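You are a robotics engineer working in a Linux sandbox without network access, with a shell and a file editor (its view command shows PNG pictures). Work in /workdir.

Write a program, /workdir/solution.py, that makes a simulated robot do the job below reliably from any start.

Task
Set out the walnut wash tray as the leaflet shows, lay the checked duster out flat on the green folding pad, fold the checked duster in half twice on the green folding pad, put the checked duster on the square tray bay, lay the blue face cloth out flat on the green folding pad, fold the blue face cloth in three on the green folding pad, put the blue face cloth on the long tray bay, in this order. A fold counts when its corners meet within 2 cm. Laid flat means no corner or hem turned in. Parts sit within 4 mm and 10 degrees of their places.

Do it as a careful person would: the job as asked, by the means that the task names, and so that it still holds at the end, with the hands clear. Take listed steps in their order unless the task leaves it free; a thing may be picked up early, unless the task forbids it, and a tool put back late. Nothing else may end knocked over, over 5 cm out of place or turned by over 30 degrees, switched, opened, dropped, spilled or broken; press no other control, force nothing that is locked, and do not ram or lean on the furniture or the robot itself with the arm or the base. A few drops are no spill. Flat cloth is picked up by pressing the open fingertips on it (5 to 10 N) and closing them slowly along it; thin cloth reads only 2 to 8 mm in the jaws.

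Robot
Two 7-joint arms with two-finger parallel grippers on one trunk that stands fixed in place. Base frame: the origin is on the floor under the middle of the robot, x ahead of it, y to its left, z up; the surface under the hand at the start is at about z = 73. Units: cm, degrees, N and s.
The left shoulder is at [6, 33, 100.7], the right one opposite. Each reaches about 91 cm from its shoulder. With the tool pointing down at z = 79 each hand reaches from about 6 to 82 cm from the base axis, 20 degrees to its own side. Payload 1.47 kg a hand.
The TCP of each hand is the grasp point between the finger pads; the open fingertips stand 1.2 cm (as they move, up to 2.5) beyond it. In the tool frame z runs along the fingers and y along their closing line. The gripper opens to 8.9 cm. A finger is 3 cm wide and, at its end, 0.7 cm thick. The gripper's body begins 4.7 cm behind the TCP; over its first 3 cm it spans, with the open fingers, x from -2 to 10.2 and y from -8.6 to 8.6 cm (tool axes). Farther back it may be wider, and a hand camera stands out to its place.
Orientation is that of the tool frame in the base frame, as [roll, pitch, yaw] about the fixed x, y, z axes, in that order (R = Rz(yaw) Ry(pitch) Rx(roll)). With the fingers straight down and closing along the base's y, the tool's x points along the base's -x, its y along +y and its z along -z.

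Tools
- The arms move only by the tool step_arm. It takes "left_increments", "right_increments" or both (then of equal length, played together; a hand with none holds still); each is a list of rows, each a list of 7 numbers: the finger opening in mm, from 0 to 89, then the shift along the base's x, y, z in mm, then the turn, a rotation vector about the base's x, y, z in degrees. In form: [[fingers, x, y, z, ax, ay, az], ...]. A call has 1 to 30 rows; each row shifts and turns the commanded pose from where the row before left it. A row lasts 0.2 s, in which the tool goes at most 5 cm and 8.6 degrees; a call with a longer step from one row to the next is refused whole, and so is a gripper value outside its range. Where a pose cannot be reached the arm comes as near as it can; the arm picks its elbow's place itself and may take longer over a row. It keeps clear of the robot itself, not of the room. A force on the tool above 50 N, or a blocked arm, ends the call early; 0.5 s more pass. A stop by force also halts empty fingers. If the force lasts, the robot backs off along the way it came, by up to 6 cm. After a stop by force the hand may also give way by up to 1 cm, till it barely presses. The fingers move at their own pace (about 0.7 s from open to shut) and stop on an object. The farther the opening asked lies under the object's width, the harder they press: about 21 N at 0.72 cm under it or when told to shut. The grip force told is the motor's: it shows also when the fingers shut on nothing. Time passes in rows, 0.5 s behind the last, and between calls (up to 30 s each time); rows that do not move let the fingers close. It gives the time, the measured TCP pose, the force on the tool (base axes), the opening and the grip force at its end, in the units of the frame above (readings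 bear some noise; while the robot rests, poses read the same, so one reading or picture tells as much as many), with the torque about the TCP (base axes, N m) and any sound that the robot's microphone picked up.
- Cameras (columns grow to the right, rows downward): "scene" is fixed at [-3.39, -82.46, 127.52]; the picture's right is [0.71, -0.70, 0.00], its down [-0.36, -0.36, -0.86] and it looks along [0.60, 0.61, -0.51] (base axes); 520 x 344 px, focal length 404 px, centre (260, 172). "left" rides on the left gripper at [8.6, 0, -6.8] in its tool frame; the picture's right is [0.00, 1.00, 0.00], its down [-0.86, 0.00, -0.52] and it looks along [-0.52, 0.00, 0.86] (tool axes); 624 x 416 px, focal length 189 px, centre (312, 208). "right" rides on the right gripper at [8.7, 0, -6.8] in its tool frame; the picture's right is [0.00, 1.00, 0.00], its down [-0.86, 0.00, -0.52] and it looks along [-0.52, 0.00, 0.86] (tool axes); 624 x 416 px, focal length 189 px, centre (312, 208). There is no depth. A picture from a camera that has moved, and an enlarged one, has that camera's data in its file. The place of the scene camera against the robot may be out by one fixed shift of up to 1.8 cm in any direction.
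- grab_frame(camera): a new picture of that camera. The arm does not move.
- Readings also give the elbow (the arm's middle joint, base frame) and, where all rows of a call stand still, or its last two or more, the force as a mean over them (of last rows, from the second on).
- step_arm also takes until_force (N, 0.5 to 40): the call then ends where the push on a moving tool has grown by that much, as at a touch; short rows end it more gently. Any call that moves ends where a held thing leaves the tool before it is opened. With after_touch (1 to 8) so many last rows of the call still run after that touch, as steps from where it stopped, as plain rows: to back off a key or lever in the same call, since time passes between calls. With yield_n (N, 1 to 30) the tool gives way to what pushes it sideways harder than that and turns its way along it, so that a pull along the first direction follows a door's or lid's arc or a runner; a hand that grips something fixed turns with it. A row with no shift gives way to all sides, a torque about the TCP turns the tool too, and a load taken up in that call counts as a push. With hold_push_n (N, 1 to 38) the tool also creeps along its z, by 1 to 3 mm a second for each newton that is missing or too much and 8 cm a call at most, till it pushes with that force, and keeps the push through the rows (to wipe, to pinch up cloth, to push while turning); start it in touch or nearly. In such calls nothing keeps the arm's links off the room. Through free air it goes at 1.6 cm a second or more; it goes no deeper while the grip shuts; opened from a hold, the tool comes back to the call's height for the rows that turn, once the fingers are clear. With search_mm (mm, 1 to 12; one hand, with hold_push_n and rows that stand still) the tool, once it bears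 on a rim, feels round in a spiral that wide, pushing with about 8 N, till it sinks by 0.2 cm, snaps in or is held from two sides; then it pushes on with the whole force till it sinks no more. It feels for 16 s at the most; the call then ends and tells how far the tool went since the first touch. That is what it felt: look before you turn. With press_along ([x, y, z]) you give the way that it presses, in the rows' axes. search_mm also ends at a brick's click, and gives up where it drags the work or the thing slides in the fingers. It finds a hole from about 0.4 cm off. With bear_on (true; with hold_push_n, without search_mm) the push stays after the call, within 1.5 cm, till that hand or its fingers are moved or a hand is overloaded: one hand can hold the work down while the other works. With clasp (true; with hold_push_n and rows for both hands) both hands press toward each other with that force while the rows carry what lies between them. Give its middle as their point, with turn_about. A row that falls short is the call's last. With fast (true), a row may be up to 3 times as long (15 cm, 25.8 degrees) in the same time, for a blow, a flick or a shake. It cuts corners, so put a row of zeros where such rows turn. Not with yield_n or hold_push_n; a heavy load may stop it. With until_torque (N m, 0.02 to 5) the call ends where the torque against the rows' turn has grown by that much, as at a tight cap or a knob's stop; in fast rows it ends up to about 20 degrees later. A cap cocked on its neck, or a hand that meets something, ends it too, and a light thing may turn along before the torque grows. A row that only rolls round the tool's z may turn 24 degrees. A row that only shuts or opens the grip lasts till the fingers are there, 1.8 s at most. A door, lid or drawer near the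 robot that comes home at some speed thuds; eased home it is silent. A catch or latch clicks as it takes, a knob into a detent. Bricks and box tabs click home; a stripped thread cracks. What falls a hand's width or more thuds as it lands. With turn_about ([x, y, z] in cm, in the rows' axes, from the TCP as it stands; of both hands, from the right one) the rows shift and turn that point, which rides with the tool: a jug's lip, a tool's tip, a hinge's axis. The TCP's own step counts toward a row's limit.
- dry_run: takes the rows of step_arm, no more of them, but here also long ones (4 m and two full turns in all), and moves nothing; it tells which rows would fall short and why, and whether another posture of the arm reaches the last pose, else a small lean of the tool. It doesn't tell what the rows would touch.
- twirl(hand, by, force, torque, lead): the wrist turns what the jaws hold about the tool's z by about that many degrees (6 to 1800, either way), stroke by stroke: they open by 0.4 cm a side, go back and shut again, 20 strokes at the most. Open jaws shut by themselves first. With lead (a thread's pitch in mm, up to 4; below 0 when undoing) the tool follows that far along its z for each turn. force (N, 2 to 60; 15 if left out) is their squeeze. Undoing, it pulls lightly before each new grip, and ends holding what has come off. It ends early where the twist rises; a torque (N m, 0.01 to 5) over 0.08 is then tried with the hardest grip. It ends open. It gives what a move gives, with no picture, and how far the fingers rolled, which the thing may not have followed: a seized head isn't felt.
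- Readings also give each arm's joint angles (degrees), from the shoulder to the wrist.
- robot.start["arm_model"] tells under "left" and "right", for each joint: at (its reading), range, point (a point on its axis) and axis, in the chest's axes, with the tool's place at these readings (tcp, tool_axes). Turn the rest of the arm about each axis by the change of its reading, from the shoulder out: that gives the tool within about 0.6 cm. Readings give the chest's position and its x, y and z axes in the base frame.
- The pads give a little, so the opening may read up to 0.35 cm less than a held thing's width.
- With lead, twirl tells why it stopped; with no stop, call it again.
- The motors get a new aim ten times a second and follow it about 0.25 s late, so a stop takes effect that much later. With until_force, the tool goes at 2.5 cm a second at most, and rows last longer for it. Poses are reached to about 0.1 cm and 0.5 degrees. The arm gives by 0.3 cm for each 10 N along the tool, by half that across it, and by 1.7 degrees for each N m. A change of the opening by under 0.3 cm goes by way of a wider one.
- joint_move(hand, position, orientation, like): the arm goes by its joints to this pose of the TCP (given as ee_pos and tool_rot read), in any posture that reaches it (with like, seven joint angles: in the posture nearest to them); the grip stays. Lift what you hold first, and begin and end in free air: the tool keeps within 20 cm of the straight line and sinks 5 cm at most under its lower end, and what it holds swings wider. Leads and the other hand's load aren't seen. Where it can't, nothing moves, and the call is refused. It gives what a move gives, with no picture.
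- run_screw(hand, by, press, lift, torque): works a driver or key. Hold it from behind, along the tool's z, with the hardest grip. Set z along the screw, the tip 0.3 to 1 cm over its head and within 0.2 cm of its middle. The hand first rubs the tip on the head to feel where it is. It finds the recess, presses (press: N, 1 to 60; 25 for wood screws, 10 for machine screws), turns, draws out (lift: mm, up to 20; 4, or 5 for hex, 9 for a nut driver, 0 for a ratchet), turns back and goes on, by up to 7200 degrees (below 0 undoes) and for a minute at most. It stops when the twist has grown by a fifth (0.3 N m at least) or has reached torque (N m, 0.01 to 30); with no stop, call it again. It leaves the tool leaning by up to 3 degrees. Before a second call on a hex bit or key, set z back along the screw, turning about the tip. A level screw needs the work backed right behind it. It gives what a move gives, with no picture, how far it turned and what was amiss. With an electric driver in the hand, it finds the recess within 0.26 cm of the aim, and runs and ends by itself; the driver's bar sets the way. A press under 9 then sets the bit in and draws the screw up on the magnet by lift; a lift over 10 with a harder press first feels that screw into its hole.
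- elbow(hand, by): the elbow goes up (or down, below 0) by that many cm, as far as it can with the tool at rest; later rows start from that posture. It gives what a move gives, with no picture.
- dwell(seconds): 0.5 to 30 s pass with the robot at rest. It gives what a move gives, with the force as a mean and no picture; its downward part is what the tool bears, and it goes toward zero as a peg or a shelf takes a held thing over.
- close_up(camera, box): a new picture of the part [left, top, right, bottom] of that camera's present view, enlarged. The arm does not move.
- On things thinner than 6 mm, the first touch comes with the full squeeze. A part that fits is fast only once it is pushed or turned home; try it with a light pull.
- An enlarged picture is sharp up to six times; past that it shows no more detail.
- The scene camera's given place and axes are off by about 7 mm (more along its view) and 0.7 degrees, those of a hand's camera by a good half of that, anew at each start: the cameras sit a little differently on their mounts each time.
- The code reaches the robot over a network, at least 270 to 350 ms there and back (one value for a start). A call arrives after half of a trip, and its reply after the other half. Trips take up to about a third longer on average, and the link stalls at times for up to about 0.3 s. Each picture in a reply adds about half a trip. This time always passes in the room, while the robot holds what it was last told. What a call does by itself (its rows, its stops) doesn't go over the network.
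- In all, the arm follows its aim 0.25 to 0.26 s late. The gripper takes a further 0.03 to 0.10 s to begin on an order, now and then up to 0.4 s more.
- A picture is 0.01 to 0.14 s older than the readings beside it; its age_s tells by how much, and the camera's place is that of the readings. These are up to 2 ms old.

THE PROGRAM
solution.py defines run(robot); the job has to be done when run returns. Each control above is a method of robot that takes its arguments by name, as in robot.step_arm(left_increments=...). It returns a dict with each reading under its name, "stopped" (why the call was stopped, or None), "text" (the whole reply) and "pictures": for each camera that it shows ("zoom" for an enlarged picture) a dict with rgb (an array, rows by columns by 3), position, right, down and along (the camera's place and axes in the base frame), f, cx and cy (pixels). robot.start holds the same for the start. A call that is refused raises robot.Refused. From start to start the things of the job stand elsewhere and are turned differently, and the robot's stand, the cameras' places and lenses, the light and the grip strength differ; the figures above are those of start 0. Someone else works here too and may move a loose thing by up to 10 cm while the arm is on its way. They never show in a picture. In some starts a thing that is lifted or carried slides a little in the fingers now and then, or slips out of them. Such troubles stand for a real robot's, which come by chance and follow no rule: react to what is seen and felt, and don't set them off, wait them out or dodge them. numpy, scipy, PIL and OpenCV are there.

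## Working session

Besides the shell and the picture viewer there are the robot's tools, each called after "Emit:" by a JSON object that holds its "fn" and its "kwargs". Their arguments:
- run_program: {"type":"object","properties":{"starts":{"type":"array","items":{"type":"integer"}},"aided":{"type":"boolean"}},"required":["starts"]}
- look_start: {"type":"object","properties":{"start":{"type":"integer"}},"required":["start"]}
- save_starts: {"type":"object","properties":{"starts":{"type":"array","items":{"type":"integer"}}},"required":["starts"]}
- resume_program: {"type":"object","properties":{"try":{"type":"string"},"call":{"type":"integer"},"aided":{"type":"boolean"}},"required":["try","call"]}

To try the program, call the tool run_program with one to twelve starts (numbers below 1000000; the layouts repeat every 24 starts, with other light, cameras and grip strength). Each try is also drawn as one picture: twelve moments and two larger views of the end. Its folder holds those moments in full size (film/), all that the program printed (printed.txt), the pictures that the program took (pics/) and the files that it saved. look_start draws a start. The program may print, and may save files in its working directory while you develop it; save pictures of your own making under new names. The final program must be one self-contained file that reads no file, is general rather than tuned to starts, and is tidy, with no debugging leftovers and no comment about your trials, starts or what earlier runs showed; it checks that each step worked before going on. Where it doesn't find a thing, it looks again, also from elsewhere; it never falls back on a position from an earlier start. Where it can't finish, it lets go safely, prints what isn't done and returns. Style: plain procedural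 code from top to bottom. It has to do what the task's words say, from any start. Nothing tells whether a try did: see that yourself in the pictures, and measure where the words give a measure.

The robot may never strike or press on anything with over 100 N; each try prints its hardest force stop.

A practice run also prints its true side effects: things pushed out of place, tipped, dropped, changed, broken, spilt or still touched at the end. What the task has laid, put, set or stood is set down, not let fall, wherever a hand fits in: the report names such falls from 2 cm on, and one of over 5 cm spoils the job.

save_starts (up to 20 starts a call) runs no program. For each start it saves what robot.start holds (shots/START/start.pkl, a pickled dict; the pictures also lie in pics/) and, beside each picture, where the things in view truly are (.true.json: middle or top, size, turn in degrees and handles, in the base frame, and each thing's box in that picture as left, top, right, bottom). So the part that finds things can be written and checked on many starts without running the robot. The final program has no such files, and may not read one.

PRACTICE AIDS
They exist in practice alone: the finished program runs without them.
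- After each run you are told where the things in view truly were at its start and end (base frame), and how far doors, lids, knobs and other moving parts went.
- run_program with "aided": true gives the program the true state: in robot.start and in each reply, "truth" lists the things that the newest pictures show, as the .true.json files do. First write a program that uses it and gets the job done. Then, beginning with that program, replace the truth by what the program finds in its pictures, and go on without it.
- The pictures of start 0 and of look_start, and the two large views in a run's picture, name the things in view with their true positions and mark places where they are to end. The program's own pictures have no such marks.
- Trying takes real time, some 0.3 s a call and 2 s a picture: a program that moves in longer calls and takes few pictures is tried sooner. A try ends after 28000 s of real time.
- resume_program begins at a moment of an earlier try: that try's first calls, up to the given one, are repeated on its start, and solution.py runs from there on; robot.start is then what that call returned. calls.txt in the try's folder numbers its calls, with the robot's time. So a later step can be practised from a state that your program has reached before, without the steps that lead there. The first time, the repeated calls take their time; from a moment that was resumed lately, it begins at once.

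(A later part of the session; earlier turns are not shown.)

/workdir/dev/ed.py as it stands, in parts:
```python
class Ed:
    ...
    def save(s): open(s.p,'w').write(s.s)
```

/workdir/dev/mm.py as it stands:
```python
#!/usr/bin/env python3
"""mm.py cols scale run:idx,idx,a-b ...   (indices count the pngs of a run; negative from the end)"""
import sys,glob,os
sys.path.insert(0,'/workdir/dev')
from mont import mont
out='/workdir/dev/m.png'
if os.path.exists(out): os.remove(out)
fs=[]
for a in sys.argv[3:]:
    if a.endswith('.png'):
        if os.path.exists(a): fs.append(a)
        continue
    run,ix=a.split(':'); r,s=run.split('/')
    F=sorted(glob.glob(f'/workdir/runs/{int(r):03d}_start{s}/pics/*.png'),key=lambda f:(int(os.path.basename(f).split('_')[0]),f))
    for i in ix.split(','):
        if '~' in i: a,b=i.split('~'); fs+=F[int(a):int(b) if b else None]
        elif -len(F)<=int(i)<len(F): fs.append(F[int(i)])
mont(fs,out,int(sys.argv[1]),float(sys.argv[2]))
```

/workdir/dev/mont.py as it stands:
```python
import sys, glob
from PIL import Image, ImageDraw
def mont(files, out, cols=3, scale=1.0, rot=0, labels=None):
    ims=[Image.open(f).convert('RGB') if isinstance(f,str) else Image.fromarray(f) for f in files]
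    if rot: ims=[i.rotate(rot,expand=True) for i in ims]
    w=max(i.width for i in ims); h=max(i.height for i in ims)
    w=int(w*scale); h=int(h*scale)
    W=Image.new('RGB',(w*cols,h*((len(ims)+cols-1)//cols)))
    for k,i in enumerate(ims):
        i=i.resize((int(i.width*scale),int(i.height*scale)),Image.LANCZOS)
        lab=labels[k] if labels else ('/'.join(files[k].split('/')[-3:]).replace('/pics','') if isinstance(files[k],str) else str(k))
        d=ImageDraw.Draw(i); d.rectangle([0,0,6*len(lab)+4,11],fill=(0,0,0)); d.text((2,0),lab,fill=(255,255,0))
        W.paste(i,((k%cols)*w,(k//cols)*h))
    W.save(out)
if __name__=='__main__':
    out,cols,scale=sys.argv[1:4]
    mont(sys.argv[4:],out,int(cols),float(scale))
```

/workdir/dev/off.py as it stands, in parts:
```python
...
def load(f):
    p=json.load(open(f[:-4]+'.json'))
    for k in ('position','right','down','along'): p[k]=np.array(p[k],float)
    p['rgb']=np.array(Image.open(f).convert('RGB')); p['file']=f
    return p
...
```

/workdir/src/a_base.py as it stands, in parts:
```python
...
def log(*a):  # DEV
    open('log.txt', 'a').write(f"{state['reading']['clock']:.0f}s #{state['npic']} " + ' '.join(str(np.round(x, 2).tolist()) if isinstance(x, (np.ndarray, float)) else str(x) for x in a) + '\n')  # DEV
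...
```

```bash
cd /workdir; cat > dev/map.py <<'E'
import glob,re,json,numpy as np,cv2,sys
from PIL import Image
W=np.zeros((400,1200,3),np.uint8)+255
col={'white':0,'teal':1,'pink':2}
for f in glob.glob('/workdir/runs/014*/log.txt'):
    for l in open(f):
        m=re.search(r'MAP (\w+) ([\d.-]+) (.*)',l)
        if not m: continue
        k=col.get(m.group(1),2); M=np.array(json.loads(m.group(3)))
        ins=M[:,2]<0.95
        print(f.split('/')[-2],m.group(1),m.group(2),ins.sum(),M[ins,:2].mean(0).round(2) if ins.any() else '',np.round(np.median(M[~ins,2]),2) if (~ins).any() else '')
        for p,i in zip(M,ins):
            cv2.circle(W,(int(k*400+200+p[0]*600),int(200-p[1]*600)),3,(0,160,0) if i else (220,0,0),-1)
for k in range(3):
    cv2.line(W,(k*400,200),(k*400+400,200),(0,0,0)); cv2.line(W,(k*400+200,0),(k*400+200,400),(0,0,0)); cv2.circle(W,(k*400+200,200),60,(0,0,255))
Image.fromarray(W).save('/workdir/dev/m.png')
E
python3 dev/map.py; grep -h -c peck runs/014*/log.txt; grep -H -E "TROUBLE|search" runs/014*/log.txt | cut -c1-200
```

```text
014_start3 white 90.03 4 [-0.12 -0.1 ] 1.51
014_start3 teal 180 22 [ 0.   -0.01] 1.06
014_start3 pink 180 3 [-0.15 -0.04] 1.1
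014_start5 white 269.97 3 [-0.14 -0.05] 1.2
014_start5 teal 180 24 [ 0.01 -0.  ] 
014_start5 pink 180 11 [-0.01 -0.08] 1.17
014_start14 white 269.99 2 [-0.06 -0.08] 1.2
014_start14 teal 180 24 [-0.    0.02] 
014_start14 pink 180 12 [-0.03  0.02] 1.1
014_start17 white 270.12 4 [-0.15  0.15] 1.21
014_start17 teal 180 24 [0.   0.04] 
014_start17 pink 190 5 [-0.15  0.06] 1.14
014_start23 white 90.11 6 [ 0.02 -0.05] 1.21
014_start23 teal 180 18 [ 0.01 -0.07] 1.17
014_start0 white 90.02 5 [-0.04 -0.07] 1.19
014_start0 teal 180 21 [ 0.03 -0.03] 1.0
014_start0 pink 180 5 [-0.03 -0.11] 1.09
014_start20 white 90.08 4 [-0.08 -0.08] 1.18
014_start20 teal 180 24 [0.01 0.01] 
014_start20 pink 180 12 [-0.05 -0.02] 1.1
014_start16 white 90.11 4 [-0.11 -0.01] 1.21
014_start16 teal 180 24 [-0.01  0.01] 
014_start16 pink 180 12 [-0.02 -0.08] 1.11
11
17
23
23
16
32
28
30
runs/014_start16/log.txt:849s #60 search [-0.38, 0.13, -0.01]
runs/014_start17/log.txt:278s #35 TROUBLE the white soap dish was not found standing anywhere
runs/014_start23/log.txt:265s #25 TROUBLE the lilac guest soap is not in the jaws
runs/014_start23/log.txt:318s #30 TROUBLE stopped in row 11 (right hand): the held thing left the tool; the commanded pose is now the measured one
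runs/014_start23/log.txt:342s #33 TROUBLE stopped in row 9 (right hand): the held thing left the tool; the commanded pose is now the measured one
runs/014_start23/log.txt:620s #51 TROUBLE stopped in row 2 (right hand): the force on the tool passed its limit at 54 N (the readings are from after the stop); the commanded pose is now the measured o
runs/014_start23/log.txt:939s #81 search [-0.45, 0.41, 1.02]
runs/014_start23/log.txt:939s #81 TROUBLE the green shampoo bottle did not go in
runs/014_start23/log.txt:982s #86 TROUBLE stopped in row 14 (right hand): the held thing left the tool; the commanded pose is now the measured one
runs/014_start23/log.txt:1024s #94 TROUBLE the green shampoo bottle was not found standing anywhere
runs/014_start23/log.txt:1066s #102 TROUBLE the green shampoo bottle was not found standing anywhere
runs/014_start23/log.txt:1110s #110 TROUBLE the green shampoo bottle was not found standing anywhere
runs/014_start23/log.txt:1154s #118 TROUBLE the green shampoo bottle was not found standing anywhere
runs/014_start23/log.txt:1195s #126 TROUBLE the green shampoo bottle was not found standing anywhere
runs/014_start23/log.txt:1240s #134 TROUBLE the green shampoo bottle was not found standing anywhere
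runs/014_start23/log.txt:1282s #142 TROUBLE the green shampoo bottle was not found standing anywhere
runs/014_start3/log.txt:271s #21 search [-0.99, 0.05, 0.45]
```

View /workdir/dev/m.png

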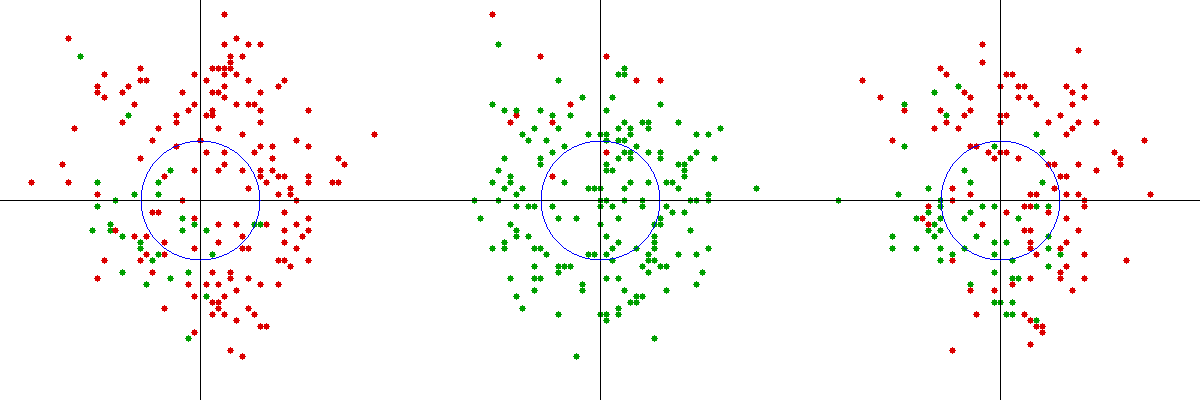

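```bash
cd /workdir; cut -c1-200 runs/014_start23/log.txt | grep -v -E "MAP|paper" | head -105 | tail -92
```

```text
119s #21 took 5.59 [0.01, 0.13, -0.03]
119s #21 carry 76.2 [3.24, -7.31]
238s #21 peck [0.03, -0.05, 0.03]
244s #23 part white [52.45, -26.93, 89.58] [8.94, 5.55] true [52.5, -27.1, 74.8, 90.0, 0.0]
244s #23 tray [40.49, -37.27, 0.11] 166 0.59
244s #23 sits? [-0.07, -0.1] 0.53 [0.99, 0.99]
253s #25 part lilac [65.9, 26.58, 82.34] [6.91, 3.93] true [65.9, 26.6, 74.2, 82.0, 0.0]
253s #25 fetch lilac left [65.9, 26.58, 75.77] [262.34, 0.0, -0.0] 4.0 5.8 room 5.63
265s #25 took 0.0 [0.03, 0.13, 0.01]
265s #25 TROUBLE the lilac guest soap is not in the jaws
274s #28 part lilac [64.14, 18.86, 76.7] [6.9, 3.92] true [64.1, 18.9, 74.2, 77.0, 0.0]
274s #28 fetch lilac left [64.14, 18.86, 75.77] [256.7, 0.0, -0.0] 4.0 5.8 room 4.59
286s #28 took 4.01 [-0.05, -0.05, -0.01]
286s #28 carry 76.2 [-5.45, -5.86]
293s #28 stood [-0.04, -0.06, 0.03] 4.01
302s #30 part lilac [42.43, -4.2, 77.1] [6.92, 3.97] true [42.5, -4.4, 74.5, 77.0, 0.0]
315s #30 took 3.99 [-0.02, 0.05, -0.0]
315s #30 carry 77.4 [3.23, -7.32]
318s #30 TROUBLE stopped in row 11 (right hand): the held thing left the tool; the commanded pose is now the measured one
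326s #33 part lilac [44.1, -8.27, 77.63] [6.91, 3.96] true [44.2, -8.4, 74.5, 78.0, 0.0]
339s #33 took 4.0 [-0.02, 0.06, -0.04]
339s #33 carry 77.4 [3.28, -7.3]
342s #33 TROUBLE stopped in row 9 (right hand): the held thing left the tool; the commanded pose is now the measured one
350s #36 part lilac [44.78, -9.47, 74.87] [6.92, 3.96] true [44.9, -9.6, 74.5, 75.0, 0.0]
362s #36 took 4.02 [-0.01, 0.07, -0.07]
362s #36 carry 77.4 [3.23, -7.32]
371s #36 peck [0.0, 0.01, 0.0]
377s #38 part lilac [52.38, -26.85, 90.26] [6.93, 3.9] true [52.5, -27.0, 76.0, 90.0, 0.0]
377s #38 tray [40.5, -37.24, 0.09] 158 0.6
377s #38 sits? [-0.15, -0.04] 0.17 [0.99, 0.97]
380s #40 part teal [66.56, -6.98, 12.76] [5.33, 5.34] true [66.6, -7.1, 77.2, 63.0, 0.0]
380s #40 fetch teal right [66.56, -6.98, 78.66] [225.0, 0.0, -0.0] 5.5 7.3 room 2.23
391s #40 took 5.47 [-0.03, 0.05, 0.0]
391s #40 carry 76.2 [-7.95, 0.85]
397s #40 stood [0.02, -0.01, -0.03] 5.47
402s #42 part teal [42.38, -4.23, -6.66] [5.47, 5.49] true [42.5, -4.4, 77.5, 63.0, 0.0]
402s #42 label 180.09
411s #42 took 5.47 [0.02, 0.02, 0.06]
411s #42 carry 80 [2.38, -7.64]
539s #42 peck [0.07, -0.03, 0.83]
543s #42 peck [0.07, -0.06, 0.83]
547s #42 peck [0.07, 0.01, 0.85]
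551s #42 peck [-0.12, 0.0, 0.86]
556s #42 peck [-0.01, -0.14, 0.06]
560s #44 part teal [52.51, -36.67, -32.58] [5.36, 5.37] true [52.6, -36.9, 77.8, 59.0, 0.0]
560s #44 tray [40.46, -37.27, 0.21] 109 0.65
560s #44 sits? [0.01, 0.08] 0.0 [0.98, 0.98]
564s #46 part pink [65.66, -13.88, -76.87] [2.93, 2.93] true [65.7, -14.1, 76.6, -100.0, 0.0]
564s #46 fetch pink right [65.66, -13.88, 76.87] [195.0, 0.0, -0.0] 3.0 4.8 room 1.49
574s #46 took 2.97 [0.01, 0.04, 0.07]
574s #46 carry 76.2 [-7.4, 3.03]
580s #46 stood [0.02, -0.04, 0.02] 2.97
585s #48 part pink [42.55, -4.28, -10.52] [2.98, 2.98] true [42.6, -4.4, 76.9, -100.0, 0.0]
599s #51 label 170.0
610s #51 took 2.98 [-0.1, -0.08, -0.06]
610s #51 carry 76.2 [0.91, -7.95]
620s #51 TROUBLE stopped in row 2 (right hand): the force on the tool passed its limit at 54 N (the readings are from after the stop); the commanded pose is now the measured one
635s #56 part pink [45.01, -36.12, -120.79] [2.84, 2.84] true [45.1, -36.3, 76.6, -97.0, 0.0]
638s #57 tray [40.16, -53.21, -4.95] 352 0.68
641s #58 tray [40.19, -53.13, -4.95] 135 0.65
641s #58 sits? [-0.98, 17.41] 0.0 [0.95, 0.95]
641s #58 fetch pink right [44.86, -35.54, 77.29] [105.0, 7.76, -28.98] 3.0 4.8 room 0.36
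654s #58 took 2.99 [-0.1, 0.0, -0.03]
654s #58 carry 76.2 [-0.61, 7.98]
661s #58 stood [-0.07, 0.03, 0.0] 2.99
668s #60 part pink [42.41, -4.3, -18.73] [2.98, 2.97] true [42.5, -4.4, 76.9, -97.0, 0.0]
683s #63 label 172.0
695s #63 took 3.0 [-0.04, -0.12, 0.02]
695s #63 carry 76.2 [0.58, -7.98]
705s #63 peck [-0.11, -0.14, -0.01]
710s #65 part pink [45.96, -53.51, -34.13] [2.97, 2.95] true [46.0, -53.7, 77.2, -94.0, 0.0]
710s #65 tray [40.12, -53.18, -4.87] 172 0.7
710s #65 sits? [0.02, 0.06] 0.0 [0.99, 0.98]
714s #67 part orange [62.48, -21.94, -6.92] [2.87, 2.88] true [62.6, -22.1, 76.6, 141.0, 0.0]
714s #67 fetch orange right [62.48, -21.94, 76.87] [195.0, 0.0, -0.0] 3.0 4.8 room 2.23
725s #67 took 3.03 [0.01, 0.02, 0.04]
725s #67 carry 76.2 [-6.01, 5.28]
732s #67 stood [-0.03, -0.03, 0.0] 3.03
736s #69 part orange [42.44, -4.22, -35.88] [2.9, 2.9] true [42.5, -4.4, 76.9, 141.0, 0.0]
751s #72 label 49.0
760s #72 took 2.97 [-0.05, 0.03, -0.01]
760s #72 carry 76.2 [0.75, -7.96]
769s #72 peck [0.07, 0.06, 1.19]
773s #72 peck [0.01, 0.06, 1.19]
776s #72 peck [0.14, 0.05, 1.2]
780s #72 peck [-0.04, 0.12, 1.18]
784s #72 peck [0.05, -0.06, 1.21]
787s #72 peck [0.09, 0.13, 1.2]
791s #72 peck [-0.19, -0.16, 1.01]
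794s #72 peck [0.14, -0.02, 1.2]
798s #72 peck [-0.0, 0.21, 1.22]
803s #72 peck [-0.14, -0.19, -0.01]
```

View /workdir/runs/014_start23/film.png

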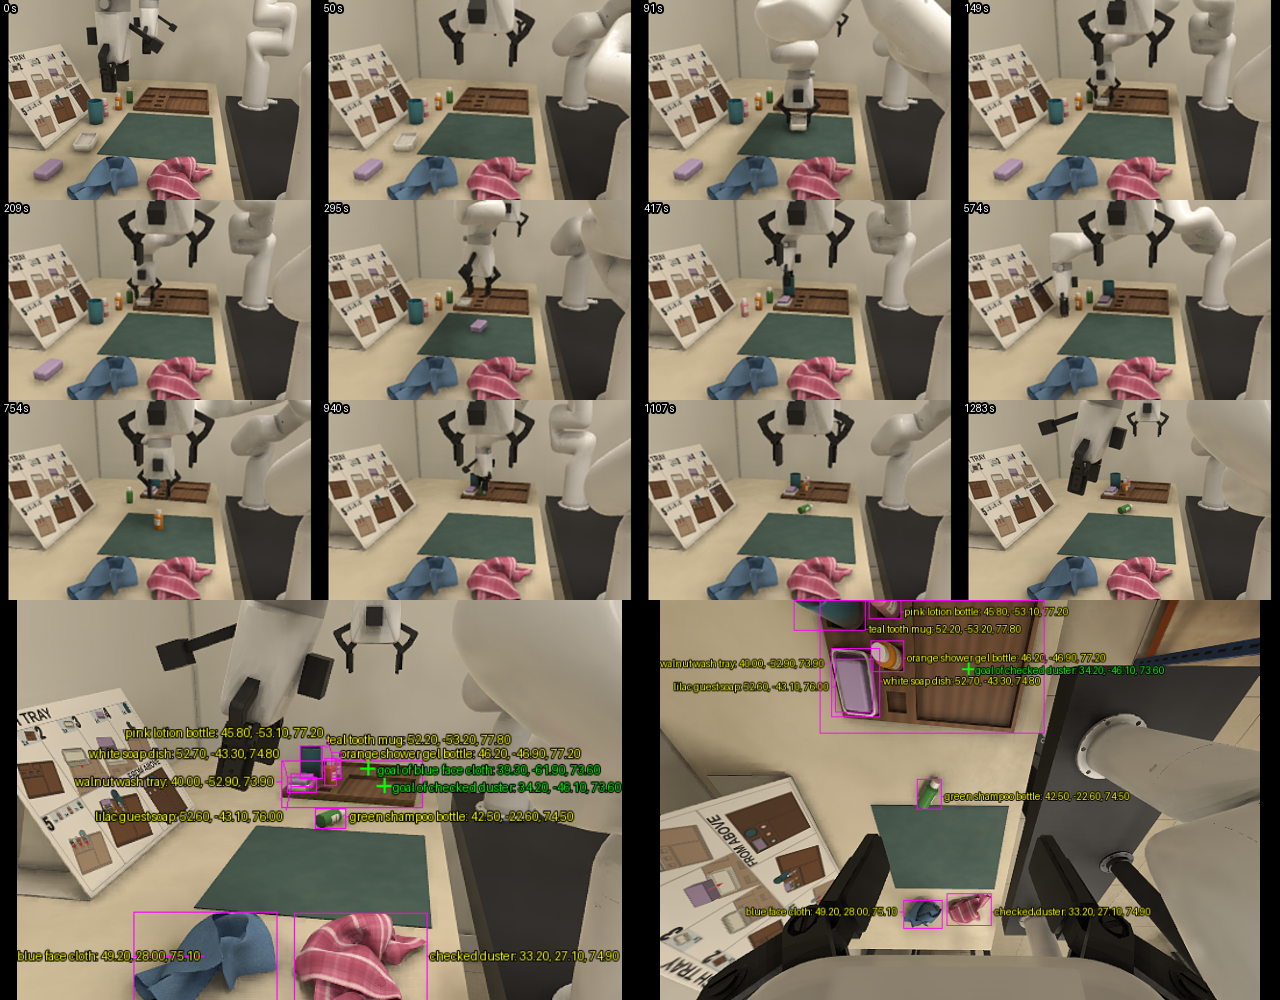

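```bash
cd /workdir; python3 - <<'E'
import pickle,numpy as np
R=pickle.load(open('runs/014_start23/log.pkl','rb'))
for r in R:
    c=r.get('clock',0)
    if 608<c<626 or 862<c<873 or 976<c<984 or 313<c<319:
        T={t['name'].split()[0]:t for t in r.get('truth') or []}
        print(round(c,1),r.get('right_ee_pos'),r.get('right_width'),r.get('right_wrist_force'),r.get('right_grasp_force'),(r.get('stopped') or '')[:40],[(k,T[k]['centre']) for k in ('pink','green','walnut') if k in T][:0])
E
grep -H "left the tool" runs/012*/log.txt | cut -c1-120; grep -h "stood" runs/01[24]*/log.txt | awk '{print $6}' | tr -d ']' | sort -n | tail -5
```

```text
runs/012_start2/log.txt:663s #83 early stopped in row 11 (right hand): the held thing left the tool; the commanded pose 
runs/012_start2/log.txt:663s #83 TROUBLE stopped in row 11 (right hand): the held thing left the tool; the commanded pos
0.43
0.43
0.72
0.89
0.99Traceback (most recent call last):
  File "<stdin>", line 7, in <module>
KeyError: 'centre'
```

```bash
cd /workdir; python3 - <<'E'
import pickle,numpy as np
R=pickle.load(open('runs/014_start23/log.pkl','rb'))
for r in R:
    c=r.get('clock',0)
    if 608<c<626 or 862<c<873 or 976<c<984 or 313<c<319:
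        T={t['name'].split()[0]:t for t in r.get('truth') or []}
        print(round(c,1),r.get('right_ee_pos'),r.get('right_width'),r.get('right_wrist_force'),r.get('right_wrist_torque'),(r.get('stopped') or '')[:30],[(k,T[k].get('centre'),T[k].get('tilt')) for k in ('pink','green') if k in T])
E
grep -H "stood" runs/01[24]*/log.txt | awk '{v=$6; sub("]","",v); if (v+0>0.25) print}'
```

```text
315.1 [42.41, -4.15, 77.07] 3.99 [-0.3, 0.4, -0.3] [0.02, -0.02, 0.01]  [('pink', [65.7, -14.1, 76.6], 0), ('green', None, None)]
318.1 [49.15, -19.54, 81.17] 0.03 [-0.3, -0.2, 0.3] [0.05, -0.02, 0.01] stopped in row 11 (right hand) [('pink', [65.7, -14.1, 76.6], 0), ('green', None, None)]
610.1 [42.45, -4.36, 78.31] 2.98 [0.6, 0.4, -0.3] [0.01, 0.0, -0.02]  [('pink', [42.6, -4.4, 76.9], 0), ('green', None, None)]
614.2 [46.34, -37.04, 81.43] 1.99 [0.0, 5.9, 8.0] [0.44, 0.06, -0.07]  [('pink', [45.4, -36.6, 76.8], 13), ('green', None, None)]
615.5 [46.78, -37.01, 81.35] 1.99 [-1.8, 7.1, 36.8] [0.73, 0.43, -0.08]  [('pink', [45.7, -36.6, 76.8], 16), ('green', None, None)]
616.9 [46.74, -36.84, 81.43] 1.98 [-1.1, 5.7, 3.5] [0.37, 0.09, -0.12] stopped in row 3 (right hand): [('pink', [45.7, -36.6, 76.8], 14), ('green', None, None)]
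618.1 [47.14, -36.86, 81.36] 1.98 [-0.5, 6.9, 28.3] [0.63, 0.3, -0.1]  [('pink', [46.0, -36.6, 76.8], 17), ('green', None, None)]
619.6 [46.78, -36.85, 81.34] 1.93 [-1.4, 3.2, 4.8] [0.3, 0.09, -0.1] stopped in row 2 (right hand): [('pink', [45.9, -36.6, 76.8], 11), ('green', None, None)]
623.0 [46.85, -36.87, 87.96] 3.3 [-0.5, 0.4, -0.3] [-0.01, -0.02, -0.03]  [('pink', [45.1, -36.3, 76.6], 0), ('green', None, None)]
863.5 [42.64, -4.28, 78.41] 2.95 [0.2, -0.2, 0.4] [0.02, 0.02, 0.01]  [('pink', [46.0, -53.7, 77.2], 0), ('green', None, None)]
868.6 [47.06, -41.36, 81.07] 2.95 [-0.6, 0.5, -0.6] [-0.04, 0.0, -0.01]  [('pink', [46.0, -53.7, 77.2], 0), ('green', None, None)]
869.9 [47.02, -41.39, 80.41] 2.95 [0.0, -2.0, -0.7] [-0.07, 0.0, 0.0]  [('pink', [46.0, -53.7, 77.2], 0), ('green', None, None)]
872.4 [46.99, -41.37, 79.76] 2.95 [-1.3, -0.3, 0.5] [-0.06, 0.03, -0.01] stopped in row 7 (right hand): [('pink', [46.0, -53.7, 77.2], 0), ('green', None, None)]
978.5 [42.24, -3.99, 78.35] 2.96 [-0.6, 0.7, -0.1] [0.06, 0.03, 0.01]  [('pink', [45.8, -53.1, 77.2], 0), ('green', None, None)]
982.2 [45.64, -32.98, 81.17] 0.0 [-0.4, -0.5, -0.3] [0.09, -0.04, -0.01] stopped in row 14 (right hand) [('pink', [45.8, -53.1, 77.2], 0), ('green', None, None)]
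runs/012_start0/log.txt:459s #55 stood [-0.09, 0.0, 0.72] 2.96
runs/012_start14/log.txt:344s #30 stood [0.12, -0.09, 0.32] 5.6
runs/012_start2/log.txt:146s #23 stood [0.03, 0.03, 0.89] 5.61
runs/012_start20/log.txt:344s #30 stood [0.1, -0.06, 0.43] 5.61
runs/012_start22/log.txt:94s #18 stood [0.11, 0.06, 0.29] 5.59
runs/014_start0/log.txt:708s #54 stood [0.1, 0.14, 0.43] 2.94
runs/014_start23/log.txt:945s #81 stood [-0.13, 0.25, 0.99] 2.95
```

```bash
cd /workdir; grep -h "sits?" runs/014*/log.txt | python3 -c "
import sys,re,numpy as np
V=[[float(x) for x in re.search(r'\[(.*?)\]',l).group(1).split(',')] for l in sys.stdin]
V=np.array([v for v in V if abs(v[0])<0.5 and abs(v[1])<0.5]); print(len(V)); 
for k in range(6): print(k,V[:30][k::6].mean(0).round(2),V[:30][k::6].std(0).round(2))"; for s in 0 1 2 3 4 5 6 7 8 9 10 11; do echo "s$s: $(grep -E "LOOK|RELAY|HEAP|FOLD|TROUBLE" runs/010_start$s/log.txt | awk '{if($3=="LOOK") printf "%s(%s) ",$2,$5; else printf "%s%s ",substr($3,1,1),($3=="RELAY"?$4:"")}')"; done
```

```text
49
0 [ 0.06 -0.02] [0.03 0.04]
1 [ 0.09 -0.02] [0.11 0.08]
2 [0.07 0.  ] [0.13 0.12]
3 [ 0.13 -0.05] [0.11 0.1 ]
4 [ 0.   -0.05] [0.06 0.11]
5 [0.05 0.01] [0.02 0.06]
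s0: H #19(642) RA #23(644) RB #27(701) RC T #29(394) H #37(631) RD #41(723) F #46(390) #50(207) 
s1: H #22(290) H #30(479) H #38(289) H #46(394) H #57(513) 
s2: H #25(523) RB #29(606) RC T #31(610) RD T #33(210) H T #44(215) H #52(647) 
s3: H #19(487) RB #23(583) RC #27(621) RD T #29(171) H T #48(195) H #56(516) 
s4: H #25(379) H #33(607) RC #37(700) RD T #39(698) RA #43(666) RB #47(728) F 
s5: H #19(481) RC T #21(477) RD T #23(157) H #34(385) H T #41(133) H #55(374) 
s6: H #22(587) RD T #24(250) H T #32(195) H T #39(208) H T #46(216) H #54(386) 
s7: H #28(524) RD T #30(519) RA #34(532) RB #38(607) RC T #40(612) F #45(253) 
s8: H #19(615) RA #23(536) RB #27(666) RC T #29(670) RD T #31(290) 
s9: H #22(417) H #33(352) H T #41(162) H #49(427) 
s10: H T #19(213) H T #27(204) H #35(518) H #43(366) H #51(524) 
s11: H #19(421) RB #23(500) RC #27(556) RD T #29(234) H #40(301) H #51(402) 
```

```bash
cd /workdir; python3 dev/mm.py 4 0.62 10/0:23,24,25,26 10/4:43,44,45,46 10/8:23,24,25,26 10/7:34,35,36,37
```

```text
(no output)
```

View /workdir/dev/m.png

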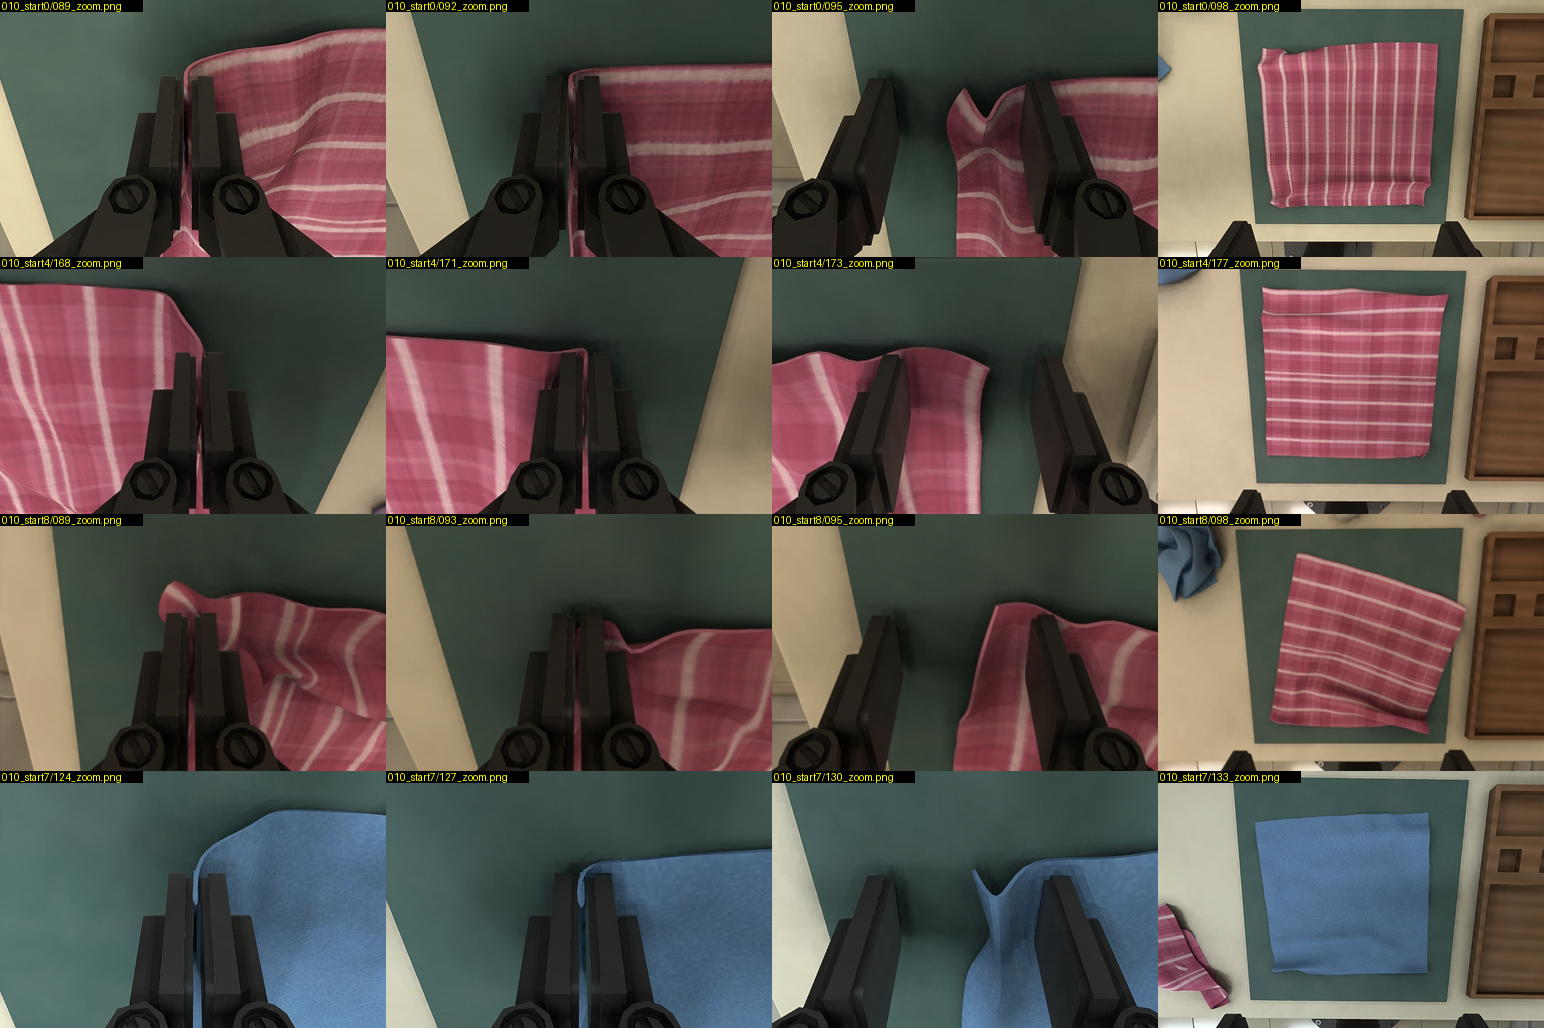

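```bash
cd /workdir; grep -E "FOLD|lifted" runs/010_start0/log.txt runs/010_start7/log.txt | cut -c1-100; python3 dev/mm.py 4 0.62 10/0:41~50 10/7:40~45
```

```text
runs/010_start0/log.txt:338s #41 FOLD 0
runs/010_start0/log.txt:357s #43 [lifted] rt=1209 L[51.01, 0.21, 89.42] w0.24 R[50.72, -22.99, 89.4]
runs/010_start0/log.txt:385s #48 [lifted2] rt=1295 L[49.09, -11.66, 89.73] w0.22 R[40.11, -44.43, 10
runs/010_start7/log.txt:268s #40 FOLD 0
runs/010_start7/log.txt:278s #42 [lifted] rt=954 L[41.28, 14.59, 83.96] w0.23 R[41.99, -7.52, 83.98]
```

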